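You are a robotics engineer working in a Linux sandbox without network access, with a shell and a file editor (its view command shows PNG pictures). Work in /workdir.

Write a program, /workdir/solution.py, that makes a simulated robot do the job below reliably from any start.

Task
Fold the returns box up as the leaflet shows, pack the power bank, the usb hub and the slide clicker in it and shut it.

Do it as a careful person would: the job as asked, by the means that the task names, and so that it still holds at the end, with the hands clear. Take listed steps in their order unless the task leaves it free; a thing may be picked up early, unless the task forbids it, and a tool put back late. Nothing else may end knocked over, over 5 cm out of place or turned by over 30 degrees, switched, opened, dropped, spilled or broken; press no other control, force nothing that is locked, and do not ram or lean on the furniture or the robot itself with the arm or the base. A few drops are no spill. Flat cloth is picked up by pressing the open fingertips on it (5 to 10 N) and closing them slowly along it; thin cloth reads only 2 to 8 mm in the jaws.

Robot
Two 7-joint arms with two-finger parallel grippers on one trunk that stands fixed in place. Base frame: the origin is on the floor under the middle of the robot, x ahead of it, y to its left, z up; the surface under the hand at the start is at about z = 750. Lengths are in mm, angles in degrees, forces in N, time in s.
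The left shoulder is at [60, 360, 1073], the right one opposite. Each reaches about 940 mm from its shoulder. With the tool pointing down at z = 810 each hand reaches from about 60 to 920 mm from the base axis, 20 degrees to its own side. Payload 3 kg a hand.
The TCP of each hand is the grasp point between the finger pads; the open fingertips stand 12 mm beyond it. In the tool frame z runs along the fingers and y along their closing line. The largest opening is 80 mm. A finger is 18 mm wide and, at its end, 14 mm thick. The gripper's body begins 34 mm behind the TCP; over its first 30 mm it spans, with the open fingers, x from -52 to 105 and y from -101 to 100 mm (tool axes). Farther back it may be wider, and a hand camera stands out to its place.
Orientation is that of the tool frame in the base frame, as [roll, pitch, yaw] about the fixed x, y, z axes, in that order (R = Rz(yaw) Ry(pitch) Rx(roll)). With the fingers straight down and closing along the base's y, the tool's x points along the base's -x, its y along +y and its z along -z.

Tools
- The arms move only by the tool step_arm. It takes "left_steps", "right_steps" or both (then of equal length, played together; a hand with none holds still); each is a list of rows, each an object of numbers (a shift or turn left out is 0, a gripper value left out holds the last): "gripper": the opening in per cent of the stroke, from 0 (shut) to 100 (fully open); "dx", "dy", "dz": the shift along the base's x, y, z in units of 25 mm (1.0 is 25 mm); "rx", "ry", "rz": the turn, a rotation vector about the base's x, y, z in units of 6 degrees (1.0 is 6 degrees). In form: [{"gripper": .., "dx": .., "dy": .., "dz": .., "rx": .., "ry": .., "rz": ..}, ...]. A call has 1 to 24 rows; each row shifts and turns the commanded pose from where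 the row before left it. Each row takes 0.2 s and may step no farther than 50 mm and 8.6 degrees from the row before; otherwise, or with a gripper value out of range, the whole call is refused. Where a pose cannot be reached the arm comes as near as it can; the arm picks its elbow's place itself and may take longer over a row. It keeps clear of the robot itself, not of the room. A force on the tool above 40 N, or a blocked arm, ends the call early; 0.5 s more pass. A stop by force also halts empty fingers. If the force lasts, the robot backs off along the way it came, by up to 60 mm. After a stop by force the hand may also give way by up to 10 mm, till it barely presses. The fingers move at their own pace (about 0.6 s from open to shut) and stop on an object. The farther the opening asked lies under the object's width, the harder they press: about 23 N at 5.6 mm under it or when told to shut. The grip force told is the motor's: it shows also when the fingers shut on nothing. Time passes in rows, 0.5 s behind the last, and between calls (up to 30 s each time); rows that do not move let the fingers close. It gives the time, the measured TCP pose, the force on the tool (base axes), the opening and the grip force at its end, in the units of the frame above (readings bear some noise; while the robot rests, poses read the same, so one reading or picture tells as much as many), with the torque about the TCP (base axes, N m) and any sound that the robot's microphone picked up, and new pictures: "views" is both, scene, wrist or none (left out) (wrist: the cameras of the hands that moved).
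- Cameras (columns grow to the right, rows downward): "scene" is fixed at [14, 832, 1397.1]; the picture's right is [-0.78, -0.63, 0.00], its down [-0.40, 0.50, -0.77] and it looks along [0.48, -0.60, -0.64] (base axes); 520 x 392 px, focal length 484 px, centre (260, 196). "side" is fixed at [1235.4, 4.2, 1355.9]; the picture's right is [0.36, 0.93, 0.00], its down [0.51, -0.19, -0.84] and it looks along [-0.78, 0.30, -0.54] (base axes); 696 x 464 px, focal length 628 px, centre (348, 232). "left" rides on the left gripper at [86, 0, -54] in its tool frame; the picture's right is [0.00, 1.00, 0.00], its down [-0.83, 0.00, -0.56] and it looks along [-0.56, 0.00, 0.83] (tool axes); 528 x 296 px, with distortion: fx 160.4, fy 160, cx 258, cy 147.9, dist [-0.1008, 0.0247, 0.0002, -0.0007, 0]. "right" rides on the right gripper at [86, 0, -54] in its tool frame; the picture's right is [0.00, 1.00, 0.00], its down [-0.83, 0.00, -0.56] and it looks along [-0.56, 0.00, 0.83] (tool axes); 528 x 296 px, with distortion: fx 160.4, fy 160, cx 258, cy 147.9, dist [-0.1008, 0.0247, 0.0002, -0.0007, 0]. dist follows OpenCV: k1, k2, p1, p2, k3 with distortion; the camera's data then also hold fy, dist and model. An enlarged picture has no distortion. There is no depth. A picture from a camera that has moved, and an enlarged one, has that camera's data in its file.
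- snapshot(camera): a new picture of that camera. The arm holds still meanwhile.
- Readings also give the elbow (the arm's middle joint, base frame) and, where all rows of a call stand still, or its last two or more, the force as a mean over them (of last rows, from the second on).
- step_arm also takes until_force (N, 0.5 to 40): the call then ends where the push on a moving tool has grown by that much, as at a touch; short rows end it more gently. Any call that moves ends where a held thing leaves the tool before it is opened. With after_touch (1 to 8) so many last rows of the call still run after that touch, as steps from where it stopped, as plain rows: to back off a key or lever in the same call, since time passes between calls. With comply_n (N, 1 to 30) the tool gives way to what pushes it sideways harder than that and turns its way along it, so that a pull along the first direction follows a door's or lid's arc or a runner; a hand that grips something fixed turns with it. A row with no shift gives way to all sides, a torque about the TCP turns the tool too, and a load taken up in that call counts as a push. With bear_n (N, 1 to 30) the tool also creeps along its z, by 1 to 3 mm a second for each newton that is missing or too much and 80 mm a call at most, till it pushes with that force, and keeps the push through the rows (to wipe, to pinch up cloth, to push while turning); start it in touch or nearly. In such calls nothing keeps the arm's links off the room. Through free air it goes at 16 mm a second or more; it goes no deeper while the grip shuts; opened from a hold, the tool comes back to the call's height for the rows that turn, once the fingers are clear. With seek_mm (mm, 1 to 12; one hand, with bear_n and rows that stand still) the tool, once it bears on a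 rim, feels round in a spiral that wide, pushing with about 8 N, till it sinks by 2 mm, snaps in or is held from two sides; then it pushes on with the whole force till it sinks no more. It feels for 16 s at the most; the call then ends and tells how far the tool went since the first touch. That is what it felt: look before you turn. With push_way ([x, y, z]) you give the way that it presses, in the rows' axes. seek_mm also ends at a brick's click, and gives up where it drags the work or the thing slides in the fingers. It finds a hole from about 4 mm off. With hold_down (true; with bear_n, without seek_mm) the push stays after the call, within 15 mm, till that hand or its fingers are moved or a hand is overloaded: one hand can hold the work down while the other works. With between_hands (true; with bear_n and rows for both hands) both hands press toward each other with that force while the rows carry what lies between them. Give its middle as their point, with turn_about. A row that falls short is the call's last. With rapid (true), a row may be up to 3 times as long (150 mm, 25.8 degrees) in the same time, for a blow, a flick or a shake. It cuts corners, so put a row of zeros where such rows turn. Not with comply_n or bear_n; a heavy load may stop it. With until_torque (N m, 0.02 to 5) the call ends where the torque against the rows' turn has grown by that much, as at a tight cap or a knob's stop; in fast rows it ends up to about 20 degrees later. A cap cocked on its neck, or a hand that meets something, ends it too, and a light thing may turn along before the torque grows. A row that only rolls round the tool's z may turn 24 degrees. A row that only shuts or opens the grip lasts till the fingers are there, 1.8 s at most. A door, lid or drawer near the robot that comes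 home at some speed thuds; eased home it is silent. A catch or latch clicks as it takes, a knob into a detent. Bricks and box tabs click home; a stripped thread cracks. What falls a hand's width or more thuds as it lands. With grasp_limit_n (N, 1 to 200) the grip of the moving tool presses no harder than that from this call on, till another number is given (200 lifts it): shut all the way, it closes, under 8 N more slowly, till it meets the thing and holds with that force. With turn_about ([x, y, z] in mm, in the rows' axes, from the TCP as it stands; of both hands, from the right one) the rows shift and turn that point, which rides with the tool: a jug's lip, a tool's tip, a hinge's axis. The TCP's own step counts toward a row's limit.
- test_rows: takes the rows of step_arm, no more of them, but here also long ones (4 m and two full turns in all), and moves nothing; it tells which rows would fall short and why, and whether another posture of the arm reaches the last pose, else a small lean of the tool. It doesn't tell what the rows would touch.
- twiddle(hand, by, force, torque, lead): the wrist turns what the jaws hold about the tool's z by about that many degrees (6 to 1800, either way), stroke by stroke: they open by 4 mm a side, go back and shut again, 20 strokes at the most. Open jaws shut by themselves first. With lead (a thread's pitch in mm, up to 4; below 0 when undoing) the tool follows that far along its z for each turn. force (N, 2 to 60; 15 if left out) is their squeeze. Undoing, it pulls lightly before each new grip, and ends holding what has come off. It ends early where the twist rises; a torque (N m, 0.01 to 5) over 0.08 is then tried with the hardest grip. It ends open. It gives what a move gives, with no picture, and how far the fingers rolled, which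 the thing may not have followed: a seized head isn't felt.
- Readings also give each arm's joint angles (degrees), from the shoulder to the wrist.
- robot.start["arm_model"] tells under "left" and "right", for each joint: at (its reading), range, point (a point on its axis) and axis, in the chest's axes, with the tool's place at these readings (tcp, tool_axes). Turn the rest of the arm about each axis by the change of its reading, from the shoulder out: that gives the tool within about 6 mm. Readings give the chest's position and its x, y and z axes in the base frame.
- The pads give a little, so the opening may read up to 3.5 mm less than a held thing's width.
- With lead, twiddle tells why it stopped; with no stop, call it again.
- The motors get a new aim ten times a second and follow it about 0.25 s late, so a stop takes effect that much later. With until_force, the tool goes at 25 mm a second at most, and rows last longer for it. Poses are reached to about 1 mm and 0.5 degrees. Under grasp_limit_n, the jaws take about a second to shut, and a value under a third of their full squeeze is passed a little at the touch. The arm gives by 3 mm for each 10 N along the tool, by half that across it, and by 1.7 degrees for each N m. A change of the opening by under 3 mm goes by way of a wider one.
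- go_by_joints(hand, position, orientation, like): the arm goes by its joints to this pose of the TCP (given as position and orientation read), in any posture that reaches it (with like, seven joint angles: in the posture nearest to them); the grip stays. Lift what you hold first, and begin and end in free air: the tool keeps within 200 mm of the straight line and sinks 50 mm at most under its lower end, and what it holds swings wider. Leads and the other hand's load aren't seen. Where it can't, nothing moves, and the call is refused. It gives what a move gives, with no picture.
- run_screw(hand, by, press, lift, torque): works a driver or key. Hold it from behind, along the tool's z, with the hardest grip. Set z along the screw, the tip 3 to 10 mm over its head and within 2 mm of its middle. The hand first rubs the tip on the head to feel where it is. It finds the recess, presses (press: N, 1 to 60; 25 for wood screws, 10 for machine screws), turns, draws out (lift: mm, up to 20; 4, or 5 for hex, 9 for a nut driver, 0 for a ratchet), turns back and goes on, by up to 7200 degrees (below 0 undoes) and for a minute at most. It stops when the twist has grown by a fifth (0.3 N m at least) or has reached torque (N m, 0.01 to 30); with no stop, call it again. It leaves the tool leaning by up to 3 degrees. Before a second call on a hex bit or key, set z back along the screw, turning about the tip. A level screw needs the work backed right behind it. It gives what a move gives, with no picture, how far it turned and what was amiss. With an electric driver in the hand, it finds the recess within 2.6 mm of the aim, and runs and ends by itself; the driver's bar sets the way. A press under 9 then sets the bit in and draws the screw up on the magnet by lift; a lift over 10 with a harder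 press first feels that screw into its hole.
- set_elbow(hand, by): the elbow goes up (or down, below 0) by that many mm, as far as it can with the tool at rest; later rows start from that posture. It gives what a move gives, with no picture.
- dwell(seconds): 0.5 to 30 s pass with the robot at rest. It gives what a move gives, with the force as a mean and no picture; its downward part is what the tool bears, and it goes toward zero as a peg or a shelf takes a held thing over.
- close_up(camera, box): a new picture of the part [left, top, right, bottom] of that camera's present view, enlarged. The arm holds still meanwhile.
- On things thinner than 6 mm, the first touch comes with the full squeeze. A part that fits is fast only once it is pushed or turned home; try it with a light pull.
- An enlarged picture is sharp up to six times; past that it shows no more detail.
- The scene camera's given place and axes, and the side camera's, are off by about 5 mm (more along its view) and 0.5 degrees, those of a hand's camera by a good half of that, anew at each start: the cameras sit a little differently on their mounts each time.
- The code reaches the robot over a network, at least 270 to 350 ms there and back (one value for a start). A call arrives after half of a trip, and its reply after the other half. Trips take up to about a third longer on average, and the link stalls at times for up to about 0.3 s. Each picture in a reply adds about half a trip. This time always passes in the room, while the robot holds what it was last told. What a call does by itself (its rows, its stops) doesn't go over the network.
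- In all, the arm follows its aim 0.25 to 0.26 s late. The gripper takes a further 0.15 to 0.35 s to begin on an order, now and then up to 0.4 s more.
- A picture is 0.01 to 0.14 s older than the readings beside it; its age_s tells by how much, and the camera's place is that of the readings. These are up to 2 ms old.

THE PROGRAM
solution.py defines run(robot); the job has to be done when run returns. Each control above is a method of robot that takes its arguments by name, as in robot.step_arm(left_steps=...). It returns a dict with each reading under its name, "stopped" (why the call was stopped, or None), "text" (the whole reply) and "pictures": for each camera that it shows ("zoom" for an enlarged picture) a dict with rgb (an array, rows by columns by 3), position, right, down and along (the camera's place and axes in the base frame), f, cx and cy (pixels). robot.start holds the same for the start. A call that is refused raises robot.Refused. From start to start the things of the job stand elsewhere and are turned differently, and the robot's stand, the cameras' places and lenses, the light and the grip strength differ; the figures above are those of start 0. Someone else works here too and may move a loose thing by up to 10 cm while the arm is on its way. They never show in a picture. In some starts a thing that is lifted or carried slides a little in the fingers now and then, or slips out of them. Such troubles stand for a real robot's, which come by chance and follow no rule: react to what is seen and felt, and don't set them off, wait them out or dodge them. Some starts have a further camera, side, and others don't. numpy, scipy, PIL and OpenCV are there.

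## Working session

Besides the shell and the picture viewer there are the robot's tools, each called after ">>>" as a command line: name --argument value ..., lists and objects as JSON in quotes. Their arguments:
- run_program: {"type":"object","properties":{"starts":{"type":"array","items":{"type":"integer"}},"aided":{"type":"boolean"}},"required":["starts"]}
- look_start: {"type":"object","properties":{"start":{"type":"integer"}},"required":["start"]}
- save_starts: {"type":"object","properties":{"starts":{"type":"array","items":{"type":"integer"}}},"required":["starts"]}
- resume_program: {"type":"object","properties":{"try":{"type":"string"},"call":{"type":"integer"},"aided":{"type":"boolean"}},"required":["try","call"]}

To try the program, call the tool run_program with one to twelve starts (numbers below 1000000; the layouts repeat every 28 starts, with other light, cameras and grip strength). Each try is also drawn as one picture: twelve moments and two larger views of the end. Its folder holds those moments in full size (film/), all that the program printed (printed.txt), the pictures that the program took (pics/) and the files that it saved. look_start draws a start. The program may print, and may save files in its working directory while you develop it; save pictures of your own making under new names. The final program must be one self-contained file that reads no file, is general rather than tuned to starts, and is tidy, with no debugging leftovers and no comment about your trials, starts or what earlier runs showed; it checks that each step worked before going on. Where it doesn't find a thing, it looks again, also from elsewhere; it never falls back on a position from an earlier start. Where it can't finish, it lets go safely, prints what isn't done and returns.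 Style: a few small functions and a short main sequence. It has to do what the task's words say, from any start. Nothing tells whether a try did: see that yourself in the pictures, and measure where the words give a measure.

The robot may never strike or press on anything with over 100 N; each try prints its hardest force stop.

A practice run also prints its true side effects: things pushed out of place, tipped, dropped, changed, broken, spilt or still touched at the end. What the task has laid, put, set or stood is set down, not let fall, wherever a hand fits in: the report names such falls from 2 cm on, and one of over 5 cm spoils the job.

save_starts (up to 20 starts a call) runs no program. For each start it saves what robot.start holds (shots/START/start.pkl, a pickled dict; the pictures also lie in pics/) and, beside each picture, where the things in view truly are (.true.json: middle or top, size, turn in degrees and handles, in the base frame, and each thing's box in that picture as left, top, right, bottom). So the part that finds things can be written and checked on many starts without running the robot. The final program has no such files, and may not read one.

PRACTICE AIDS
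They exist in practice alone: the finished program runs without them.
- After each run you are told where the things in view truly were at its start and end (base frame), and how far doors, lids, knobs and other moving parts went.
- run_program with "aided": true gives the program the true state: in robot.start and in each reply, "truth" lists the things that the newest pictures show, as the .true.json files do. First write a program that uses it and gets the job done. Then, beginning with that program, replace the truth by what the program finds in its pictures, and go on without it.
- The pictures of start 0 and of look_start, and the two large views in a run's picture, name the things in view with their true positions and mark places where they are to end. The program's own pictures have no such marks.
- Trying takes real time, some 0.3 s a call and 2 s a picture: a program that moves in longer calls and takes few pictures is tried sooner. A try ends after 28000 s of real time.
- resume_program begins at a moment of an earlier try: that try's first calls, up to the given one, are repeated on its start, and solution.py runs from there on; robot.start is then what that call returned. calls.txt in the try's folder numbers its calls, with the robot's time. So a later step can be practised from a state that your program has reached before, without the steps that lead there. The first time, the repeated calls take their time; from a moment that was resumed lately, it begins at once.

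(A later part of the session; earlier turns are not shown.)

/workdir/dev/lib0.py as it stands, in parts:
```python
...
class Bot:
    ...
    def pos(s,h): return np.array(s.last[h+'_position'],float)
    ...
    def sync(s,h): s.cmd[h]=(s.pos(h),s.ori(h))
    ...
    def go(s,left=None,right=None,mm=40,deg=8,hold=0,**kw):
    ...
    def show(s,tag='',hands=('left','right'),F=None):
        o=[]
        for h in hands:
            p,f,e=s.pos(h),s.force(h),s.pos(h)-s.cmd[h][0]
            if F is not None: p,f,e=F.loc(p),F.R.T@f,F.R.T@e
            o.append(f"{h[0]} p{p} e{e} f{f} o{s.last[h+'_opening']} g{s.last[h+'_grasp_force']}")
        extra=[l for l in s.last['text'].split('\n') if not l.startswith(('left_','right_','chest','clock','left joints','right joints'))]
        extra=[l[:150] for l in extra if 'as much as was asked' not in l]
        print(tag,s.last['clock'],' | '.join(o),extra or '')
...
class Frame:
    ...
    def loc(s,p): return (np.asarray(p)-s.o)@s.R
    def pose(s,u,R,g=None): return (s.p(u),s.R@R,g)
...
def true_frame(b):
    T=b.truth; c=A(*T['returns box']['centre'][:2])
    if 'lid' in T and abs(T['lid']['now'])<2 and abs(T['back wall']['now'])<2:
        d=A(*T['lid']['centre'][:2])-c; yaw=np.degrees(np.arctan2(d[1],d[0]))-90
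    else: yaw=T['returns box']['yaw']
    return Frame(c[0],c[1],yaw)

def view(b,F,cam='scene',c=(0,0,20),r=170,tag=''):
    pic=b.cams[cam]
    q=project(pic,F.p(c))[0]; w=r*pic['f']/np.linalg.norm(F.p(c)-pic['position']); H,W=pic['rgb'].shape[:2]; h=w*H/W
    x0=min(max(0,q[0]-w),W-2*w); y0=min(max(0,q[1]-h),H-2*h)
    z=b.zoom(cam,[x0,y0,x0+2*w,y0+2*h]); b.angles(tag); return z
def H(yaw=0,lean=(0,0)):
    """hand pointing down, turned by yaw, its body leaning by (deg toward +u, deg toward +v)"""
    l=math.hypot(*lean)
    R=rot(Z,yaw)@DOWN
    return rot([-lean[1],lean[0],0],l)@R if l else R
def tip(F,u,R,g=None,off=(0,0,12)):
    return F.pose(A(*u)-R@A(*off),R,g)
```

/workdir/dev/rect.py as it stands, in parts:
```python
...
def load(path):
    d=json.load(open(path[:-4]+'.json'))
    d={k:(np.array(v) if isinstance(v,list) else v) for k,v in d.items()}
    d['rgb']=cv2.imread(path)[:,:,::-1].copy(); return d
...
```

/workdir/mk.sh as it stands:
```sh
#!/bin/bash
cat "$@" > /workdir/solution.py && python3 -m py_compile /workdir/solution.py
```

>>> run_program --starts '[14]' --aided true

```text
start 14: the program ran to its end; ended at 27 s after 15 calls; force stops 0; side effects: returns box is still touched; picture: runs/005_start14/film.png
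truly, at the start (base frame, mm): returns box middle [505.0, 108.0, 751.0], turned 11.0 degrees; power bank middle [454.0, -147.0, 760.0], turned -142.0 degrees; returns box inside top [505.0, 110.0, 753.0], turned 11.0 degrees; usb hub middle [564.0, -146.0, 759.0], turned 77.0 degrees; slide clicker middle [574.0, -302.0, 760.0], turned -94.0 degrees; returns box right side middle [630.0, 133.0, 751.0], turned to 0.0 degrees (shut 90.0, open 0.0); returns box right back ear middle [610.0, 233.0, 751.0], turned to 0.0 degrees (shut 90.0, open 0.0); returns box right front ear middle [650.0, 32.0, 751.0], turned to -0.0 degrees (shut 90.0, open 0.0); leaflet middle [941.0, 175.0, 883.0], turned -97.0 degrees; returns box right lid wing middle [580.0, 329.0, 751.0], turned to 0.0 degrees (shut 90.0, open 0.0); returns box back wall middle [485.0, 208.0, 751.0], turned to -0.0 degrees (shut 90.0, open 0.0); returns box front wall middle [525.0, 8.0, 751.0], turned to -0.0 degrees (shut 90.0, open 0.0); returns box lid middle [466.0, 303.0, 751.0], turned to -0.0 degrees (shut 90.0, open 0.0); returns box wall top middle [531.0, -21.0, 751.0], turned to -0.0 degrees (shut 90.0, open 0.0); returns box inner wall middle [537.0, -48.0, 751.0], turned to -0.0 degrees (shut 90.0, open 0.0); returns box left side middle [381.0, 83.0, 751.0], turned to -0.0 degrees (shut 90.0, open 0.0)
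truly, at the end (base frame, mm): returns box middle [508.0, 109.0, 751.0], turned 11.0 degrees; power bank middle [454.0, -147.0, 760.0], turned -142.0 degrees; returns box inside top [508.0, 111.0, 753.0], turned 11.0 degrees; usb hub middle [564.0, -146.0, 759.0], turned 77.0 degrees; slide clicker middle [574.0, -302.0, 760.0], turned -94.0 degrees; returns box left side middle [384.0, 85.0, 752.0], turned to 0.4 degrees (shut 90.0, open 0.0); returns box front wall middle [528.0, 9.0, 752.0], turned to 0.0 degrees (shut 90.0, open 0.0); returns box wall top middle [533.0, -20.0, 752.0], turned to -0.0 degrees (shut 90.0, open 0.0); returns box left back ear middle [364.0, 185.0, 752.0], turned to 0.0 degrees (shut 90.0, open 0.0); returns box inner wall middle [539.0, -47.0, 752.0], turned to -0.0 degrees (shut 90.0, open 0.0); returns box right front ear middle [653.0, 33.0, 752.0], turned to 0.0 degrees (shut 90.0, open 0.0); returns box right side middle [633.0, 133.0, 752.0], turned to 0.0 degrees (shut 90.0, open 0.0); returns box left front ear middle [403.0, -16.0, 752.0], turned to 0.0 degrees (shut 90.0, open 0.0); returns box back wall middle [489.0, 210.0, 751.0], turned to -0.0 degrees (shut 90.0, open 0.0); returns box left lid wing middle [355.0, 286.0, 751.0], turned to -0.0 degrees (shut 90.0, open 0.0); returns box right back ear middle [614.0, 233.0, 752.0], turned to 0.0 degrees (shut 90.0, open 0.0)
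truly, parts that move: returns box right side turns from 90 (shut) to 0 (open) degrees: 0 at the start, 0 to 0 on the way, 0 at the end; returns box right back ear turns from 90 (shut) to 0 (open) degrees: 0 at the start, 0 to 0 on the way, 0 at the end; returns box right front ear turns from 90 (shut) to 0 (open) degrees: -0 at the start, -0 to -0 on the way, 0 at the end; returns box right lid wing turns from 90 (shut) to 0 (open) degrees: 0 at the start, 0 to 0 on the way, 0 at the end; returns box back wall turns from 90 (shut) to 0 (open) degrees: -0 at the start, -0 to -0 on the way, -0 at the end; returns box front wall turns from 90 (shut) to 0 (open) degrees: -0 at the start, -0 to -0 on the way, 0 at the end; returns box lid turns from 90 (shut) to 0 (open) degrees: -0 at the start, -0 to -0 on the way, -0 at the end; returns box wall top turns from 90 (shut) to 0 (open) degrees: -0 at the start, -0 to -0 on the way, -0 at the end
[505. 108. 750.] 11.309932474020215
over 3.7 l p[-163.7   24.7  162.7] e[ 1.3 -0.3  0.7] f[ 0.  -0.4  0.7] o0.0 g30.3 | r p[ 30.2 -57.3 161.5] e[ 0.2  0.8 -0.1] f[-0.3 -0.4 -0.4] o0.0 g25.8 
over 5.6 l p[-167.2   25.3   26. ] e[ 0.8  0.3 -1. ] f[ 0.  -0.3  0.4] o0.0 g30.1 | r p[ 28.8 -57.9  30.2] e[-1.2  0.2 -1.4] f[ 0.4  0.4 -0.1] o0.0 g26.0 
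touch 7.9 l p[-167.2   25.4   26. ] e[ 0.8  0.4 -1. ] f[ 0.4  0.3 -0.3] o0.0 g30.2 | r p[ 30.2 -58.2  17.2] e[0. 0. 0.] f[-0.8 -0.5 -0.3] o0.0 g26.2 
press 9.3 l p[-167.4   25.4   26.1] e[ 0.6  0.4 -0.9] f[0.2 0.1 0.8] o0.0 g30.3 | r p[ 30.6 -58.   16.9] e[0.5 0.2 5.7] f[-3.3 -1.  11.8] o0.0 g26.3 
touch 11.4 l p[-167.3   25.3    8.1] e[ 0.7  0.3 -0.9] f[ 0.5  0.2 -0.1] o0.0 g30.5 | r p[ 30.7 -58.   16.9] e[0.6 0.3 5.7] f[-3.8 -1.2 11.3] o0.0 g26.6 
up 12.9 l p[-167.5   25.2    8. ] e[ 0.5  0.2 -0.6] f[-0.3  0.1  0.8] o0.0 g30.2 | r p[ 30.7 -58.   16.9] e[0.6 0.3 5.7] f[-3.1 -1.7 10.9] o0.0 g26.0 
edge 16.1 l p[-159.2   26.3    7.6] e[0. 0. 0.] f[0.  0.7 0.1] o0.0 g30.0 | r p[ 31.2 -57.8  17. ] e[1.  0.4 5.8] f[ 0.2 -1.   1.6] o0.0 g26.5 
edge+ 17.8 l p[-158.5   24.5    8.8] e[-0.3 -0.5  0.2] f[ 1.   0.2 -0.4] o0.0 g30.4 | r p[ 31.3 -57.7  17. ] e[1.1 0.6 5.8] f[ 0.1 -0.4  1. ] o0.0 g26.5 
 {} [([508.0, 109.0, 751.0], 11.0, 0)]
arc10 20.7 l p[-157.7   25.1   16.5] e[-0.2  0.1 -0.4] f[0.4 0.5 0.1] o0.0 g30.0 | r p[ 31.3 -57.7  17. ] e[1.1 0.6 5.8] f[-0.5 -0.9  0.6] o0.0 g25.8 
 {} [([508.0, 109.0, 751.0], 11.0, 0)]
arc20 23.6 l p[-156.1   24.5   24.7] e[-0.8 -0.5 -0.2] f[ 0.1 -0.3  0.5] o0.0 g30.6 | r p[ 31.3 -57.7  17. ] e[1.1 0.6 5.8] f[-0.4  0.5  1.1] o0.0 g26.0 
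 {} [([508.0, 109.0, 751.0], 11.0, 0)]
arc40 26.5 l p[-147.6   24.4   39.1] e[-0.5 -0.6 -0.1] f[ 0.7 -0.9  0.7] o0.0 g30.7 | r p[ 31.3 -57.7  17. ] e[1.1 0.6 5.8] f[-0.6 -0.2  0.8] o0.0 g26.1 
 {} [([508.0, 109.0, 751.0], 11.0, 0)]
```

```bash
cd /workdir && python3 - <<'E'
import pickle
for s in (1,3,9,11,15,18,19,22,24):
    st=pickle.load(open(f'shots/{s}/start.pkl','rb')); print(s,st['pictures']['scene']['position'],st['pictures']['side']['position'])
E
cat >> dev/lib0.py <<'E'
def press(b,h,F,u,R,g=0,n=12):
    b.go(**{h:tip(F,(u[0],u[1],u[2]+10),R,g)})
    b.go(**{h:[(b.cmd[h][0],b.cmd[h][1])]*4},bear_n=n,hold_down=True); b.sync(h)
E
cat > dev/e2.py <<'E'
def run(robot):
    b=Bot(robot); F=true_frame(b); print(F.o,F.yaw)
    Rr=H(90,(0,-15)); Rl=H(0)
    b.go(left=tip(F,(-165,25,150),Rl,0),right=tip(F,(30,-55,150),Rr,0),hold=1); b.show('over',F=F)
    b.go(left=tip(F,(-168,25,15),Rl,0),right=tip(F,(30,-55,20),Rr,0),hold=1); b.show('over',F=F)
    press(b,'right',F,(30,-55,3),Rr,n=20); b.show('press',F=F)
    b.go(left=tip(F,(-168,25,-3),Rl,0),mm=3,until_force=3); b.show('touch',F=F)
    z=F.loc(b.pos('left'))[2]-12+0.5
    b.go(left=tip(F,(-168,25,z),Rl,0),hold=2); b.show('up',F=F)
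    b.go(left=tip(F,(-155,25,z),Rl,0),mm=1,until_force=3); b.show('edge',F=F)
    u=F.loc(b.pos('left'))[0]
    b.go(left=tip(F,(u+1.5,25,z),Rl,0),hold=3); b.show('edge+',F=F)
    view(b,F,c=(-100,0,20))
    L=-101.6-(u+9)-1.5
    arc=lambda a,r=L: tip(F,(-101.6-9-r*math.cos(math.radians(a)),25,z+r*math.sin(math.radians(a))),Rl,0)
    for a0,a1 in((0,10),(10,20),(20,40)):
        b.go(left=[arc(a) for a in np.linspace(a0,a1,5)[1:]],hold=3); b.show(f'arc{a1}',F=F)
        view(b,F,c=(-100,0,20))
E
./mk.sh dev/lib0.py dev/e2.py
```

```text
1 [  17.5  674.7 1517.4] [1312.5  229.5 1517.3]
3 [ 303.9  799.8 1519.9] [-100.5 -270.6 1601. ]
9 [  51.7  768.3 1439.6] [ 910.3  746.2 1439.7]
11 [ 201.9  742.2 1572.2] [ 167.4 -821.1 1582.4]
15 [ -34.2  695.4 1398.4] [  91.2 -550.7 1406. ]
18 [  -6.7  745.1 1416. ] [1233.8  -67.  1404.9]
19 [ 186.9  610.2 1559.9] [ 385.  -129.4 1773.1]
22 [ 331.9  890.1 1574.3] [ 988.3  657.1 1602.5]
24 [ 391.7 -928.2 1507.6] [1278.8  354.2 1342.7]
```

>>> run_program --starts '[3]' --aided true

```text
start 3: the program ran to its end; ended at 26 s after 15 calls; force stops 1, the hardest at 40 N; side effects: none; picture: runs/006_start3/film.png
truly, at the start (base frame, mm): returns box middle [518.0, 137.0, 751.0], turned -8.0 degrees; power bank middle [324.0, -186.0, 760.0], turned -174.0 degrees; returns box inside top [518.0, 139.0, 753.0], turned -8.0 degrees; usb hub middle [484.0, -183.0, 759.0], turned 43.0 degrees; slide clicker middle [394.0, -232.0, 760.0], turned -12.0 degrees; returns box back wall middle [533.0, 239.0, 751.0], turned to -0.0 degrees (shut 90.0, open 0.0); returns box right back ear middle [658.0, 220.0, 751.0], turned to 0.0 degrees (shut 90.0, open 0.0); returns box lid middle [547.0, 335.0, 751.0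], turned to 0.0 degrees (shut 90.0, open 0.0); returns box right side middle [644.0, 119.0, 751.0], turned to 0.0 degrees (shut 90.0, open 0.0); returns box left back ear middle [407.0, 257.0, 751.0], turned to 0.0 degrees (shut 90.0, open 0.0); returns box right lid wing middle [663.0, 321.0, 751.0], turned to 0.0 degrees (shut 90.0, open 0.0); returns box inner wall middle [495.0, -20.0, 751.0], turned to -0.0 degrees (shut 90.0, open 0.0); returns box left side middle [392.0, 156.0, 751.0], turned to 0.0 degrees (shut 90.0, open 0.0); returns box left lid wing middle [432.0, 355.0, 751.0], turned to 0.0 degrees (shut 90.0, open 0.0); returns box front wall middle [503.0, 36.0, 751.0], turned to -0.0 degrees (shut 90.0, open 0.0); leaflet middle [844.0, 226.0, 883.0], turned -109.0 degrees
truly, at the end (base frame, mm): returns box middle [524.0, 139.0, 752.0], turned -8.0 degrees; power bank middle [324.0, -186.0, 760.0], turned -174.0 degrees; returns box inside top [524.0, 140.0, 753.0], turned -8.0 degrees; usb hub middle [484.0, -183.0, 759.0], turned 43.0 degrees; slide clicker middle [394.0, -232.0, 760.0], turned -12.0 degrees; returns box left side middle [398.0, 157.0, 752.0], turned to 0.0 degrees (shut 90.0, open 0.0); returns box front wall middle [509.0, 38.0, 752.0], turned to 0.0 degrees (shut 90.0, open 0.0); returns box wall top middle [505.0, 9.0, 752.0], turned to -0.0 degrees (shut 90.0, open 0.0); returns box left back ear middle [413.0, 258.0, 752.0], turned to 0.0 degrees (shut 90.0, open 0.0); returns box inner wall middle [500.0, -19.0, 752.0], turned to -0.0 degrees (shut 90.0, open 0.0); returns box right front ear middle [634.0, 19.0, 752.0], turned to 0.0 degrees (shut 90.0, open 0.0); returns box right side middle [650.0, 120.0, 752.0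], turned to 0.0 degrees (shut 90.0, open 0.0); returns box left front ear middle [383.0, 56.0, 752.0], turned to 0.0 degrees (shut 90.0, open 0.0); returns box back wall middle [539.0, 240.0, 752.0], turned to -0.0 degrees (shut 90.0, open 0.0); returns box left lid wing middle [438.0, 356.0, 752.0], turned to 0.0 degrees (shut 90.0, open 0.0); returns box right back ear middle [664.0, 221.0, 752.0], turned to 0.0 degrees (shut 90.0, open 0.0)
truly, parts that move: returns box back wall turns from 90 (shut) to 0 (open) degrees: -0 at the start, -0 to -0 on the way, -0 at the end; returns box right back ear turns from 90 (shut) to 0 (open) degrees: 0 at the start, 0 to 0 on the way, 0 at the end; returns box lid turns from 90 (shut) to 0 (open) degrees: 0 at the start, 0 to 0 on the way, 0 at the end; returns box right side turns from 90 (shut) to 0 (open) degrees: 0 at the start, 0 to 0 on the way, 0 at the end; returns box left back ear turns from 90 (shut) to 0 (open) degrees: 0 at the start, 0 to 0 on the way, 0 at the end; returns box right lid wing turns from 90 (shut) to 0 (open) degrees: 0 at the start, 0 to 0 on the way, 0 at the end; returns box inner wall turns from 90 (shut) to 0 (open) degrees: -0 at the start, -0 to -0 on the way, -0 at the end; returns box left side turns from 90 (shut) to 0 (open) degrees: 0 at the start, 0 to 0 on the way, 0 at the end
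[518. 137. 750.] -8.332560096374166
over 3.1 l p[-164.4   24.9  162.6] e[ 0.6 -0.1  0.6] f[ 0.5 -0.9 -0.4] o0.0 g31.0 | r p[ 29.  -56.6 162.6] e[-1.   1.5  1. ] f[-0.1  0.1  0.1] o0.2 g31.1 
over 5.0 l p[-166.4   24.9   27.9] e[ 1.6 -0.1  0.9] f[-0.2 -0.   0.7] o0.0 g30.7 | r p[ 28.3 -57.5  31.2] e[-1.7  0.6 -0.4] f[ 0.3 -0.1  0.9] o0.2 g31.6 
press 7.8 l p[-166.6   24.8   28.1] e[ 1.4 -0.2  1.1] f[ 0.   0.6 -0.6] o0.0 g31.3 | r p[ 29.5 -53.3  17. ] e[0. 0. 0.] f[-2.9 -5.6 17.2] o0.2 g31.4 
STOPPED stopped in row 6 (left hand): the force on the tool passed its limit at 40 N (the readings are from after the stop); the commanded pose is now the measured one []
touch 9.9 l p[-167.    24.9   12.9] e[0. 0. 0.] f[ 0.4 -0.1  1.3] o12.4 g0.1 | r p[ 29.5 -52.8  17.3] e[-0.1  0.5  0.3] f[ 0.7 -1.3  1.6] o0.2 g30.8 ['stops so far: 1, the hardest at 40 N', 'stopped in row 6 (left hand): the force on the tool passed its limit at 40 N (the readings are from after the stop); the commanded pose is now the mea']
up 11.4 l p[-168.6   25.2   12.4] e[-0.6  0.2 -1. ] f[-0.3  0.3 -0.4] o0.0 g0.1 | r p[ 29.6 -52.9  17.3] e[0.  0.4 0.3] f[0.7 0.9 1.4] o0.2 g30.6 ['stops so far: 1, the hardest at 40 N']
edge 15.3 l p[-156.3   25.6   12.8] e[0. 0. 0.] f[ 0.3 -0.8  0.7] o0.0 g0.0 | r p[ 29.5 -53.1  17.3] e[-0.   0.2  0.3] f[-0.7  0.3 -0.2] o0.2 g31.2 ['stops so far: 1, the hardest at 40 N']
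edge+ 16.9 l p[-156.2   24.8   13.6] e[-1.5 -0.2  0.2] f[ 0.8 -1.  -0.1] o0.0 g0.1 | r p[ 29.8 -53.1  17.3] e[0.3 0.1 0.3] f[-0.6 -0.8 -0.6] o0.2 g31.5 ['stops so far: 1, the hardest at 40 N']
 {} [([524.0, 139.0, 752.0], -8.0, 0)]
arc10 19.9 l p[-155.1   24.8   20.6] e[-1.  -0.2 -0.5] f[ 0.8 -0.4  0.1] o0.0 g0.2 | r p[ 29.8 -53.1  17.3] e[0.3 0.1 0.3] f[-0.7  0.4 -1. ] o0.2 g31.3 ['stops so far: 1, the hardest at 40 N']
 {} [([524.0, 139.0, 751.0], -8.0, 0)]
arc20 22.8 l p[-153.    24.2   28. ] e[-0.9 -0.8 -0.5] f[-0.6 -0.3  0.1] o0.0 g0.0 | r p[ 29.8 -53.1  17.3] e[0.3 0.1 0.3] f[ 0.3  0.  -0.5] o0.2 g31.4 ['stops so far: 1, the hardest at 40 N']
 {} [([524.0, 139.0, 751.0], -8.0, 0)]
arc40 25.7 l p[-144.9   25.1   41.2] e[-0.4  0.1 -0.6] f[ 0.2  0.1 -0.1] o0.0 g0.0 | r p[ 29.8 -53.   17.3] e[0.3 0.2 0.3] f[ 0.3 -0.1  0. ] o0.2 g31.3 ['stops so far: 1, the hardest at 40 N']
 {} [([524.0, 139.0, 752.0], -8.0, 0)]
```

```bash
cd /workdir && cat > dev/e2.py <<'E'
def run(robot):
    b=Bot(robot); F=true_frame(b); print(F.o,F.yaw)
    Rr=H(90,(0,-15)); Rl=H(0)
    b.go(left=tip(F,(-165,25,150),Rl,0),right=tip(F,(30,-55,150),Rr,0),hold=1)
    b.go(left=tip(F,(-168,25,6),Rl),right=tip(F,(30,-55,20),Rr),hold=1); b.show('over',F=F)
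    press(b,'right',F,(30,-55,3),Rr,g=None,n=20); b.show('press',F=F)
    z=-0.7
    b.go(left=tip(F,(-168,25,z),Rl),mm=0.8,hold=3); b.show('touch',F=F)
    b.go(left=tip(F,(-155,25,z),Rl),mm=1,until_force=4); b.show('edge',F=F)
    u=F.loc(b.pos('left'))[0]
    b.go(left=tip(F,(u+1.5,25,z),Rl),hold=3); b.show('edge+',F=F)
    view(b,F,c=(-100,0,20))
    L=-101.6-(u+9)-1.5
    arc=lambda a,r=L: tip(F,(-101.6-9-r*math.cos(math.radians(a)),25,z+r*math.sin(math.radians(a))),Rl)
    for a0,a1 in((0,10),(10,20),(20,40)):
        b.go(left=[arc(a) for a in np.linspace(a0,a1,5)[1:]],hold=3); b.show(f'arc{a1}',F=F)
        view(b,F,c=(-100,0,20))
E
./mk.sh dev/lib0.py dev/e2.py
```

```text
(no output)
```

>>> run_program --starts '[3]' --aided true

```text
start 3: the program ran to its end; ended at 24 s after 14 calls; force stops 1, the hardest at 40 N; side effects: returns box is still touched; picture: runs/007_start3/film.png
truly, at the start (base frame, mm): returns box middle [518.0, 137.0, 751.0], turned -8.0 degrees; power bank middle [324.0, -186.0, 760.0], turned -174.0 degrees; returns box inside top [518.0, 139.0, 753.0], turned -8.0 degrees; usb hub middle [484.0, -183.0, 759.0], turned 43.0 degrees; slide clicker middle [394.0, -232.0, 760.0], turned -12.0 degrees; returns box back wall middle [533.0, 239.0, 751.0], turned to -0.0 degrees (shut 90.0, open 0.0); returns box right back ear middle [658.0, 220.0, 751.0], turned to 0.0 degrees (shut 90.0, open 0.0); returns box lid middle [547.0, 335.0, 751.0], turned to 0.0 degrees (shut 90.0, open 0.0); returns box right side middle [644.0, 119.0, 751.0], turned to 0.0 degrees (shut 90.0, open 0.0); returns box left back ear middle [407.0, 257.0, 751.0], turned to 0.0 degrees (shut 90.0, open 0.0); returns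 box right lid wing middle [663.0, 321.0, 751.0], turned to 0.0 degrees (shut 90.0, open 0.0); returns box inner wall middle [495.0, -20.0, 751.0], turned to -0.0 degrees (shut 90.0, open 0.0); returns box left side middle [392.0, 156.0, 751.0], turned to 0.0 degrees (shut 90.0, open 0.0); returns box left lid wing middle [432.0, 355.0, 751.0], turned to 0.0 degrees (shut 90.0, open 0.0); returns box front wall middle [503.0, 36.0, 751.0], turned to -0.0 degrees (shut 90.0, open 0.0); leaflet middle [844.0, 226.0, 883.0], turned -109.0 degrees
truly, at the end (base frame, mm): returns box middle [520.0, 140.0, 751.0], turned -8.0 degrees; power bank middle [324.0, -186.0, 760.0], turned -174.0 degrees; returns box inside top [520.0, 141.0, 753.0], turned -8.0 degrees; usb hub middle [484.0, -183.0, 759.0], turned 43.0 degrees; slide clicker middle [394.0, -232.0, 760.0], turned -12.0 degrees; returns box left side middle [394.0, 158.0, 752.0], turned to 0.0 degrees (shut 90.0, open 0.0); returns box front wall middle [505.0, 39.0, 752.0], turned to 0.0 degrees (shut 90.0, open 0.0); returns box wall top middle [501.0, 10.0, 752.0], turned to -0.0 degrees (shut 90.0, open 0.0); returns box left back ear middle [408.0, 259.0, 752.0], turned to 0.0 degrees (shut 90.0, open 0.0); returns box inner wall middle [497.0, -18.0, 752.0], turned to -0.0 degrees (shut 90.0, open 0.0); returns box right front ear middle [630.0, 20.0, 752.0], turned to 0.0 degrees (shut 90.0, open 0.0); returns box right side middle [645.0, 121.0, 752.0], turned to 0.0 degrees (shut 90.0, open 0.0); returns box left front ear middle [379.0, 57.0, 752.0], turned to 0.0 degrees (shut 90.0, open 0.0); returns box back wall middle [534.0, 241.0, 751.0], turned to -0.0 degrees (shut 90.0, open 0.0); returns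 box right back ear middle [660.0, 222.0, 752.0], turned to 0.0 degrees (shut 90.0, open 0.0); returns box left lid wing middle [433.0, 357.0, 752.0], turned to 0.0 degrees (shut 90.0, open 0.0)
truly, parts that move: returns box back wall turns from 90 (shut) to 0 (open) degrees: -0 at the start, -0 to -0 on the way, -0 at the end; returns box right back ear turns from 90 (shut) to 0 (open) degrees: 0 at the start, 0 to 0 on the way, 0 at the end; returns box lid turns from 90 (shut) to 0 (open) degrees: 0 at the start, 0 to 0 on the way, 0 at the end; returns box right side turns from 90 (shut) to 0 (open) degrees: 0 at the start, 0 to 0 on the way, 0 at the end; returns box left back ear turns from 90 (shut) to 0 (open) degrees: 0 at the start, 0 to 0 on the way, 0 at the end; returns box right lid wing turns from 90 (shut) to 0 (open) degrees: 0 at the start, 0 to 0 on the way, 0 at the end; returns box inner wall turns from 90 (shut) to 0 (open) degrees: -0 at the start, -0 to -0 on the way, -0 at the end; returns box left side turns from 90 (shut) to 0 (open) degrees: 0 at the start, 0 to 0 on the way, 0 at the end
[518. 137. 750.] -8.332560096374166
over 5.0 l p[-165.4   25.    19.3] e[ 2.6 -0.   1.3] f[-0.3 -0.   0.7] o0.0 g30.7 | r p[ 28.1 -57.4  31. ] e[-1.9  0.7 -0.6] f[ 0.3 -0.1  0.9] o0.2 g31.6 
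press 7.8 l p[-165.8   24.9   19.4] e[ 2.2 -0.1  1.4] f[ 0.   0.6 -0.6] o0.0 g31.3 | r p[ 29.6 -53.2  17. ] e[0. 0. 0.] f[-2.8 -5.5 17. ] o0.2 g31.4 
touch 11.1 l p[-167.4   25.    12.6] e[0.6 0.  1.3] f[ 0.1 -0.1  1. ] o0.0 g31.0 | r p[ 29.8 -52.4  16.7] e[ 0.2  0.7 -0.3] f[-2.9 -6.  19.2] o0.2 g31.4 
STOPPED stopped in row 3 (left hand): the force on the tool passed its limit at 40 N (the readings are from after the stop); the commanded pose is now the measured one []
edge 12.4 l p[-167.1   25.5   12.4] e[0. 0. 0.] f[ 0.   0.6 -0.5] o5.5 g0.0 | r p[ 29.7 -52.2  17. ] e[0.1 0.9 0. ] f[-1.1  0.3  1.5] o0.2 g30.8 ['stops so far: 1, the hardest at 40 N', 'stopped in row 3 (left hand): the force on the tool passed its limit at 40 N (the readings are from after the stop); the commanded pose is now the mea']
edge+ 14.1 l p[-166.2   25.1   12.2] e[-0.6  0.1  0.9] f[-1.   0.9  2.5] o0.1 g0.2 | r p[ 29.6 -52.5  17.1] e[-0.   0.7  0.1] f[-1.   0.5  0.6] o0.2 g30.9 ['stops so far: 1, the hardest at 40 N']
 {} [([519.0, 140.0, 752.0], -8.0, 0)]
arc10 16.9 l p[-164.7   25.3   20.1] e[ 0.   0.3 -0.7] f[ 0.8 -1.  -0.1] o0.1 g0.1 | r p[ 29.8 -52.4  17.1] e[0.2 0.7 0.1] f[-0.6 -1.   0.4] o0.2 g31.5 ['stops so far: 1, the hardest at 40 N']
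 {} [([519.0, 140.0, 751.0], -8.0, 0)]
arc20 19.8 l p[-162.4   25.1   30.2] e[-0.1  0.1  0.1] f[ 0.8 -0.4  0.1] o0.1 g0.2 | r p[ 29.7 -52.4  17.1] e[0.1 0.7 0.1] f[-0.9  0.5 -0.2] o0.2 g31.3 ['stops so far: 1, the hardest at 40 N']
 {} [([519.0, 140.0, 751.0], -8.0, 0)]
arc40 22.8 l p[-152.8   24.5   46.7] e[-0.1 -0.5  0.1] f[-0.6 -0.3  0.1] o0.1 g0.0 | r p[ 29.7 -52.4  17.1] e[0.1 0.7 0.1] f[ 0.1 -0.1  0.5] o0.2 g31.4 ['stops so far: 1, the hardest at 40 N']
 {} [([520.0, 140.0, 751.0], -8.0, 0)]
```

```bash
cd /workdir && cat > dev/e3.py <<'E'
def run(robot):
    b=Bot(robot); F=true_frame(b)
    b.go(left=tip(F,(-200,25,150),H(0),40))
    for g,R,z in((40,H(0),0),(8,H(0),0),(80,H(0),0),(8,H(0,(4,0)),.6),(0,H(0,(4,0)),.6),(0,H(0),0)):
        b.go(left=tip(F,(-200,25,8),R,g),hold=4)
        b.go(left=tip(F,(-200,25,z-2),R),mm=1,hold=3); b.show(f'g{g} touch',['left'],F=F)
        b.go(left=tip(F,(-190,25,z-2),R),mm=1,hold=3); b.show(f'g{g} slide',['left'],F=F)
        b.go(left=tip(F,(-190,25,z-4),R),mm=1,hold=3); b.show(f'g{g} press',['left'],F=F)
        b.go(left=tip(F,(-180,25,z-4),R),mm=2,hold=3); b.show(f'g{g} slide',['left'],F=F)
        b.go(left=tip(F,(-180,25,10),R))
E
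sed -i "s/extra=\[l\[:150\] for l in extra if 'as much as was asked' not in l\]/extra=[l[:150] for l in extra if not l.startswith(('stopped in','stops so far'))]/" dev/lib0.py
./mk.sh dev/lib0.py dev/e3.py
```

```text
(no output)
```

>>> run_program --starts '[3]' --aided true

```text
start 3: the program ran to its end; ended at 81 s after 37 calls; force stops 16, the hardest at 58 N; side effects: none; picture: runs/008_start3/film.png
truly, at the start (base frame, mm): returns box middle [518.0, 137.0, 751.0], turned -8.0 degrees; power bank middle [324.0, -186.0, 760.0], turned -174.0 degrees; returns box inside top [518.0, 139.0, 753.0], turned -8.0 degrees; usb hub middle [484.0, -183.0, 759.0], turned 43.0 degrees; slide clicker middle [394.0, -232.0, 760.0], turned -12.0 degrees; returns box back wall middle [533.0, 239.0, 751.0], turned to -0.0 degrees (shut 90.0, open 0.0); returns box right back ear middle [658.0, 220.0, 751.0], turned to 0.0 degrees (shut 90.0, open 0.0); returns box lid middle [547.0, 335.0, 751.0], turned to 0.0 degrees (shut 90.0, open 0.0); returns box right side middle [644.0, 119.0, 751.0], turned to 0.0 degrees (shut 90.0, open 0.0); returns box left back ear middle [407.0, 257.0, 751.0], turned to 0.0 degrees (shut 90.0, open 0.0); returns box right lid wing middle [663.0, 321.0, 751.0], turned to 0.0 degrees (shut 90.0, open 0.0); returns box inner wall middle [495.0, -20.0, 751.0], turned to -0.0 degrees (shut 90.0, open 0.0); returns box left side middle [392.0, 156.0, 751.0], turned to 0.0 degrees (shut 90.0, open 0.0); returns box left lid wing middle [432.0, 355.0, 751.0], turned to 0.0 degrees (shut 90.0, open 0.0); returns box front wall middle [503.0, 36.0, 751.0], turned to -0.0 degrees (shut 90.0, open 0.0); leaflet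 middle [844.0, 226.0, 883.0], turned -109.0 degrees
truly, at the end (base frame, mm): returns box middle [518.0, 137.0, 751.0], turned -8.0 degrees; power bank middle [324.0, -186.0, 760.0], turned -174.0 degrees; returns box inside top [518.0, 139.0, 753.0], turned -8.0 degrees; usb hub middle [484.0, -183.0, 759.0], turned 43.0 degrees; slide clicker middle [394.0, -232.0, 760.0], turned -12.0 degrees; returns box left side middle [392.0, 156.0, 751.0], turned to 0.0 degrees (shut 90.0, open 0.0); returns box left back ear middle [407.0, 257.0, 751.0], turned to 0.0 degrees (shut 90.0, open 0.0); returns box left front ear middle [377.0, 54.0, 751.0], turned to -0.0 degrees (shut 90.0, open 0.0); returns box left lid wing middle [432.0, 355.0, 751.0], turned to 0.0 degrees (shut 90.0, open 0.0); returns box back wall middle [533.0, 239.0, 751.0], turned to -0.0 degrees (shut 90.0, open 0.0); returns box front wall middle [503.0, 36.0, 751.0], turned to -0.0 degrees (shut 90.0, open 0.0); returns box wall top middle [499.0, 8.0, 751.0], turned to -0.0 degrees (shut 90.0, open 0.0); returns box lid middle [547.0, 335.0, 751.0], turned to 0.0 degrees (shut 90.0, open 0.0); returns box inner wall middle [495.0, -20.0, 751.0], turned to -0.0 degrees (shut 90.0, open 0.0); returns box right side middle [644.0, 119.0, 751.0], turned to 0.0 degrees (shut 90.0, open 0.0); returns box right back ear middle [658.0, 220.0, 751.0], turned to 0.0 degrees (shut 90.0, open 0.0)
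truly, parts that move: returns box back wall turns from 90 (shut) to 0 (open) degrees: -0 at the start, -0 to -0 on the way, -0 at the end; returns box right back ear turns from 90 (shut) to 0 (open) degrees: 0 at the start, 0 to 0 on the way, 0 at the end; returns box lid turns from 90 (shut) to 0 (open) degrees: 0 at the start, 0 to 0 on the way, 0 at the end; returns box right side turns from 90 (shut) to 0 (open) degrees: 0 at the start, 0 to 0 on the way, 0 at the end; returns box left back ear turns from 90 (shut) to 0 (open) degrees: 0 at the start, 0 to 0 on the way, 0 at the end; returns box right lid wing turns from 90 (shut) to 0 (open) degrees: 0 at the start, 0 to 0 on the way, 0 at the end; returns box inner wall turns from 90 (shut) to 0 (open) degrees: -0 at the start, -0 to -0 on the way, -0 at the end; returns box left side turns from 90 (shut) to 0 (open) degrees: 0 at the start, 0 to 0 on the way, 0 at the end
ter the stop); the commanded pose is now the measured one []
g80 slide 40.9 l p[-193.2   24.2   12.4] e[0. 0. 0.] f[-0.1  1.   0.5] o80.2 g0.1 
g8 touch 47.3 l p[-199.2   24.7   13. ] e[-0.  -0.3  2.4] f[-0.5  1.4  6.1] o7.2 g0.1 
STOPPED stopped in row 6 (left hand): the force on the tool passed its limit at 40 N (the readings are from after the stop); the commanded pose is now the measured one []
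g8 slide 49.3 l p[-197.1   24.6   12.9] e[0. 0. 0.] f[-0.6  0.1 -1.1] o7.1 g0.0 
STOPPED stopped in row 7 (left hand): the force on the tool passed its limit at 40 N (the readings are from after the stop); the commanded pose is now the measured one []
g8 press 51.6 l p[-192.9   24.3   13.3] e[0. 0. 0.] f[-0.5  0.2  0. ] o7.1 g0.1 
STOPPED stopped in row 2 (left hand): the force on the tool passed its limit at 40 N (the readings are from after the stop); the commanded pose is now the measured one []
g8 slide 52.9 l p[-192.    24.3   12.8] e[0. 0. 0.] f[0.3 0.8 0. ] o7.1 g0.0 
g0 touch 59.3 l p[-199.    25.4   12.7] e[0.2 0.4 2.1] f[-1.6  0.6  6.8] o0.2 g29.9 
STOPPED stopped in row 6 (left hand): the force on the tool passed its limit at 40 N (the readings are from after the stop); the commanded pose is now the measured one []
g0 slide 61.3 l p[-196.4   25.6   13. ] e[0. 0. 0.] f[-0.3  0.4 -0.6] o0.6 g0.1 
STOPPED stopped in row 9 (left hand): the force on the tool passed its limit at 40 N (the readings are from after the stop); the commanded pose is now the measured one []
g0 press 64.0 l p[-189.4   23.9   13.1] e[0. 0. 0.] f[0.4 0.6 0.5] o0.0 g0.0 
STOPPED stopped in row 5 (left hand): the force on the tool passed its limit at 40 N (the readings are from after the stop); the commanded pose is now the measured one []
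g0 slide 65.6 l p[-186.1   25.    13. ] e[0. 0. 0.] f[1.2 0.3 0.5] o0.0 g0.0 
g0 touch 72.1 l p[-200.1   25.2   12.3] e[-0.1  0.2  2.3] f[-2.5  1.1  9.2] o0.0 g0.1 
STOPPED stopped in row 7 (left hand): the force on the tool passed its limit at 40 N (the readings are from after the stop); the commanded pose is now the measured one []
g0 slide 74.2 l p[-196.1   24.6   12.5] e[0. 0. 0.] f[-0.1 -1.4 -0.1] o0.0 g0.1 
g0 press 77.3 l p[-194.7   24.2   12.4] e[-4.7 -0.8  4.4] f[-16.8  -2.1  19.4] o0.0 g0.0 
STOPPED stopped in row 4 (left hand): the force on the tool passed its limit at 58 N (the readings are from after the stop); the commanded pose is now the measured one []
g0 slide 78.9 l p[-186.4   24.3   17.6] e[0. 0. 0.] f[ 4.2 -1.9  1.7] o0.0 g0.0
```

```bash
cd /workdir && cut -c1-110 runs/008_start3/printed.txt | head -22
```

```text
g40 touch 8.1 l p[-200.7   25.2   12.3] e[-0.7  0.2  2.3] f[-0.4  0.7  6.5] o40.1 g0.3 
STOPPED stopped in row 6 (left hand): the force on the tool passed its limit at 40 N (the readings are from af
g40 slide 10.1 l p[-196.5   24.6   12.8] e[0. 0. 0.] f[0.9 0.1 1.2] o39.8 g0.1 
g40 press 13.9 l p[-194.    24.    12.2] e[-4.  -1.   4.2] f[-15.4   1.6  17.7] o39.8 g0.1 
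STOPPED stopped in row 3 (left hand): the force on the tool passed its limit at 40 N (the readings are from af
g40 slide 15.3 l p[-188.3   24.2   12.2] e[0. 0. 0.] f[-3.3  3.4 12.9] o39.7 g0.1 
g8 touch 21.8 l p[-202.    24.1   12.5] e[-2.  -0.9  2.5] f[0.6 1.3 8.9] o8.6 g1.3 
STOPPED stopped in row 6 (left hand): the force on the tool passed its limit at 40 N (the readings are from af
g8 slide 23.8 l p[-199.1   24.3   13.1] e[0. 0. 0.] f[ 0.7 -0.1  1.8] o8.0 g0.0 
STOPPED stopped in row 11 (left hand): the force on the tool passed its limit at 40 N (the readings are from a
g8 press 27.3 l p[-191.6   24.1   12.4] e[0. 0. 0.] f[-0.5 -0.3  0. ] o8.0 g0.1 
STOPPED stopped in row 9 (left hand): the force on the tool passed its limit at 40 N (the readings are from af
g8 slide 29.8 l p[-182.2   25.3   12.3] e[0. 0. 0.] f[ 0.3 -0.8 -0.2] o8.0 g0.0 
g80 touch 36.2 l p[-200.    24.9   12.2] e[-0.  -0.1  2.2] f[-1.5  0.1  5.9] o80.1 g0.0 
STOPPED stopped in row 4 (left hand): the force on the tool passed its limit at 40 N (the readings are from af
g80 slide 37.8 l p[-198.5   24.7   12.4] e[0. 0. 0.] f[-0.6 -0.2 -0.2] o80.2 g0.0 
STOPPED stopped in row 3 (left hand): the force on the tool passed its limit at 40 N (the readings are from af
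g80 press 39.2 l p[-197.8   24.5   12.5] e[0. 0. 0.] f[-0.2  1.1  0. ] o80.2 g0.1 
STOPPED stopped in row 4 (left hand): the force on the tool passed its limit at 40 N (the readings are from af
g80 slide 40.9 l p[-193.2   24.2   12.4] e[0. 0. 0.] f[-0.1  1.   0.5] o80.2 g0.1 
g8 touch 47.3 l p[-199.2   24.7   13. ] e[-0.  -0.3  2.4] f[-0.5  1.4  6.1] o7.2 g0.1 
STOPPED stopped in row 6 (left hand): the force on the tool passed its limit at 40 N (the readings are from af
```

```bash
cd /workdir && cat >> dev/lib0.py <<'E'
def settle(b,h,pose,tol=0.35,n=4):
    """bring the measured position to the pose; returns the command offset"""
    for k in range(n):
        e=pose[0]-b.pos(h)
        if np.abs(e).max()<tol: break
        b.go(**{h:(b.cmd[h][0]+0.8*e,pose[1])},hold=1)
    return b.cmd[h][0]-pose[0]
def sh(pose,d): return (pose[0]+d,)+tuple(pose[1:])
E
cat > dev/e2.py <<'E'
def run(robot):
    b=Bot(robot); F=true_frame(b); print(F.o,F.yaw)
    Rr=H(90,(0,-15)); Rl=H(0)
    b.go(left=tip(F,(-165,25,150),Rl,40),right=tip(F,(30,-55,150),Rr,0),hold=1)
    b.go(left=tip(F,(-168,25,6),Rl),right=tip(F,(30,-55,12),Rr),hold=1); b.show('over',F=F)
    press(b,'right',F,(30,-55,-2),Rr,g=None,n=20); b.show('press',F=F)
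    z=1.5
    b.go(left=tip(F,(-166,25,z),Rl),mm=1,hold=1); b.show('low',F=F)
    o=settle(b,'left',tip(F,(-166,25,z),Rl)); b.show('settled',F=F)
    b.go(left=sh(tip(F,(-155,25,z),Rl),o),mm=1,until_force=4); b.show('edge',F=F)
    u=F.loc(b.pos('left'))[0]
    b.go(left=sh(tip(F,(u+1.5,25,z),Rl),o),hold=3); b.show('edge+',F=F)
    view(b,F,c=(-100,0,20))
    L=-101.6-(u+9)-1.5
    arc=lambda a,r=L: sh(tip(F,(-101.6-9-r*math.cos(math.radians(a)),25,z+r*math.sin(math.radians(a))),Rl),o)
    for a0,a1 in((0,10),(10,20),(20,40)):
        b.go(left=[arc(a) for a in np.linspace(a0,a1,5)[1:]],hold=3); b.show(f'arc{a1}',F=F)
        view(b,F,c=(-100,0,20))
E
./mk.sh dev/lib0.py dev/e2.py
```

```text
(no output)
```

>>> run_program --starts '[3]' --aided true

```text
start 3: the program ran to its end; ended at 29 s after 18 calls; force stops 1, the hardest at 40 N; side effects: returns box is still touched; picture: runs/009_start3/film.png
truly, at the start (base frame, mm): returns box middle [518.0, 137.0, 751.0], turned -8.0 degrees; power bank middle [324.0, -186.0, 760.0], turned -174.0 degrees; returns box inside top [518.0, 139.0, 753.0], turned -8.0 degrees; usb hub middle [484.0, -183.0, 759.0], turned 43.0 degrees; slide clicker middle [394.0, -232.0, 760.0], turned -12.0 degrees; returns box back wall middle [533.0, 239.0, 751.0], turned to -0.0 degrees (shut 90.0, open 0.0); returns box right back ear middle [658.0, 220.0, 751.0], turned to 0.0 degrees (shut 90.0, open 0.0); returns box lid middle [547.0, 335.0, 751.0], turned to 0.0 degrees (shut 90.0, open 0.0); returns box right side middle [644.0, 119.0, 751.0], turned to 0.0 degrees (shut 90.0, open 0.0); returns box left back ear middle [407.0, 257.0, 751.0], turned to 0.0 degrees (shut 90.0, open 0.0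); returns box right lid wing middle [663.0, 321.0, 751.0], turned to 0.0 degrees (shut 90.0, open 0.0); returns box inner wall middle [495.0, -20.0, 751.0], turned to -0.0 degrees (shut 90.0, open 0.0); returns box left side middle [392.0, 156.0, 751.0], turned to 0.0 degrees (shut 90.0, open 0.0); returns box left lid wing middle [432.0, 355.0, 751.0], turned to 0.0 degrees (shut 90.0, open 0.0); returns box front wall middle [503.0, 36.0, 751.0], turned to -0.0 degrees (shut 90.0, open 0.0); leaflet middle [844.0, 226.0, 883.0], turned -109.0 degrees
truly, at the end (base frame, mm): returns box middle [526.0, 137.0, 751.0], turned -8.0 degrees; power bank middle [324.0, -186.0, 760.0], turned -174.0 degrees; returns box inside top [526.0, 139.0, 753.0], turned -8.0 degrees; usb hub middle [484.0, -183.0, 759.0], turned 43.0 degrees; slide clicker middle [394.0, -232.0, 760.0], turned -12.0 degrees; returns box front wall middle [511.0, 36.0, 752.0], turned to 0.0 degrees (shut 90.0, open 0.0); returns box left side middle [400.0, 155.0, 752.0], turned to 0.0 degrees (shut 90.0, open 0.0); returns box wall top middle [507.0, 8.0, 752.0], turned to -0.0 degrees (shut 90.0, open 0.0); returns box left back ear middle [414.0, 256.0, 752.0], turned to 0.0 degrees (shut 90.0, open 0.0); returns box inner wall middle [503.0, -21.0, 752.0], turned to -0.0 degrees (shut 90.0, open 0.0); returns box right front ear middle [637.0, 18.0, 752.0], turned to 0.0 degrees (shut 90.0, open 0.0); returns box right side middle [651.0, 119.0, 752.0], turned to 0.0 degrees (shut 90.0, open 0.0); returns box left front ear middle [385.0, 54.0, 752.0], turned to 0.0 degrees (shut 90.0, open 0.0); returns box back wall middle [540.0, 239.0, 751.0], turned to -0.0 degrees (shut 90.0, open 0.0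); returns box left lid wing middle [439.0, 354.0, 752.0], turned to 0.0 degrees (shut 90.0, open 0.0); returns box right back ear middle [666.0, 220.0, 752.0], turned to 0.0 degrees (shut 90.0, open 0.0)
truly, parts that move: returns box back wall turns from 90 (shut) to 0 (open) degrees: -0 at the start, -0 to -0 on the way, -0 at the end; returns box right back ear turns from 90 (shut) to 0 (open) degrees: 0 at the start, 0 to 0 on the way, 0 at the end; returns box lid turns from 90 (shut) to 0 (open) degrees: 0 at the start, 0 to 0 on the way, 0 at the end; returns box right side turns from 90 (shut) to 0 (open) degrees: 0 at the start, 0 to 0 on the way, 0 at the end; returns box left back ear turns from 90 (shut) to 0 (open) degrees: 0 at the start, 0 to 0 on the way, 0 at the end; returns box right lid wing turns from 90 (shut) to 0 (open) degrees: 0 at the start, 0 to 0 on the way, 0 at the end; returns box inner wall turns from 90 (shut) to 0 (open) degrees: -0 at the start, -0 to -0 on the way, -0 at the end; returns box left side turns from 90 (shut) to 0 (open) degrees: 0 at the start, 0 to 0 on the way, 0 at the end
[518. 137. 750.] -8.332560096374166
over 5.2 l p[-165.4   25.6   19.2] e[2.6 0.6 1.2] f[-0.3 -0.1  0.7] o39.9 g0.1 | r p[ 28.1 -57.9  22.6] e[-1.9  0.2 -1. ] f[-0.5  0.1  0.3] o0.2 g31.5 
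STOPPED stopped in row 2 (right hand): the force on the tool passed its limit at 40 N (the readings are from after the stop); the commanded pose is now the measured one []
press 7.5 l p[-166.1   25.5   19.2] e[1.9 0.5 1.2] f[ 0.   0.6 -0.6] o39.9 g0.0 | r p[ 28.9 -56.7  17.3] e[0. 0. 0.] f[-0.   0.1  0.3] o14.3 g0.1 
low 9.6 l p[-164.    25.1   14.8] e[2.  0.1 1.3] f[0.  0.4 0.1] o39.9 g0.1 | r p[ 28.9 -56.9  17.3] e[-0.1 -0.2  0. ] f[-0.6 -0.4  0.1] o0.2 g0.3 
settled 14.7 l p[-166.7   24.6   13.9] e[ 1.3 -0.4  0.9] f[-0.3  0.6 -1.1] o39.9 g0.0 | r p[ 28.9 -56.9  17.3] e[-0.1 -0.2  0. ] f[-0.7  0.2  1. ] o0.2 g0.0 
edge 18.0 l p[-155.3   25.2   13.8] e[1.7 0.2 0.8] f[ 0.6 -0.8 -1.3] o39.9 g0.1 | r p[ 28.9 -56.9  17.3] e[-0.1 -0.2  0. ] f[ 1.  -0.4  0.4] o0.2 g0.0 
edge+ 19.7 l p[-155.3   25.2   13.8] e[0.5 0.2 0.8] f[0.8 0.3 1.1] o39.9 g0.1 | r p[ 28.9 -56.9  17.3] e[-0.1 -0.2  0. ] f[0.3 0.  0.3] o0.2 g0.1 
 {} [([524.0, 137.0, 751.0], -8.0, 0)]
arc10 22.6 l p[-152.8   25.1   22.1] e[2.4 0.1 1.6] f[-0.2  0.8 -0.5] o39.9 g0.0 | r p[ 28.8 -56.8  17.3] e[-0.1 -0.1  0. ] f[-0.7  0.3  0.2] o0.2 g0.0 
 {} [([525.0, 137.0, 751.0], -8.0, 0)]
arc20 25.5 l p[-151.5   24.8   29. ] e[ 1.7 -0.2  1.2] f[-0.5 -0.6 -0.3] o39.9 g0.0 | r p[ 28.7 -56.8  17.3] e[-0.2 -0.1  0. ] f[-0.3  0.4  0.3] o0.2 g0.0 
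 {} [([525.0, 137.0, 752.0], -8.0, 0)]
arc40 28.3 l p[-143.6   25.7   41.4] e[2.1 0.7 0.6] f[0.5 0.5 0.4] o39.9 g0.2 | r p[ 28.8 -56.8  17.3] e[-0.1 -0.1  0. ] f[ 0.7 -0.6  0.6] o0.2 g0.0 
 {} [([526.0, 137.0, 751.0], -8.0, 0)]
```

```bash
cd /workdir && cat >> dev/lib0.py <<'E'
def press(b,h,F,u,R,g=None,n=12):
    low=np.abs(R[2,0])*9+np.abs(R[2,1])*14
    b.go(**{h:tip(F,(u[0],u[1],u[2]+low+5),R,g)},mm=15)
    b.go(**{h:tip(F,(u[0],u[1],u[2]+low-3),R,g)},mm=1.2)
    b.go(**{h:[(b.cmd[h][0],b.cmd[h][1])]*3},bear_n=n,hold_down=True); b.sync(h)
E
sed -i "s/(30,-55,-2),Rr,g=None,n=20/(30,-55,3),Rr,g=None,n=18/; s/Rr,0),hold=1)/Rr,40),hold=1)/" dev/e2.py
./mk.sh dev/lib0.py dev/e2.py
```

```text
(no output)
```

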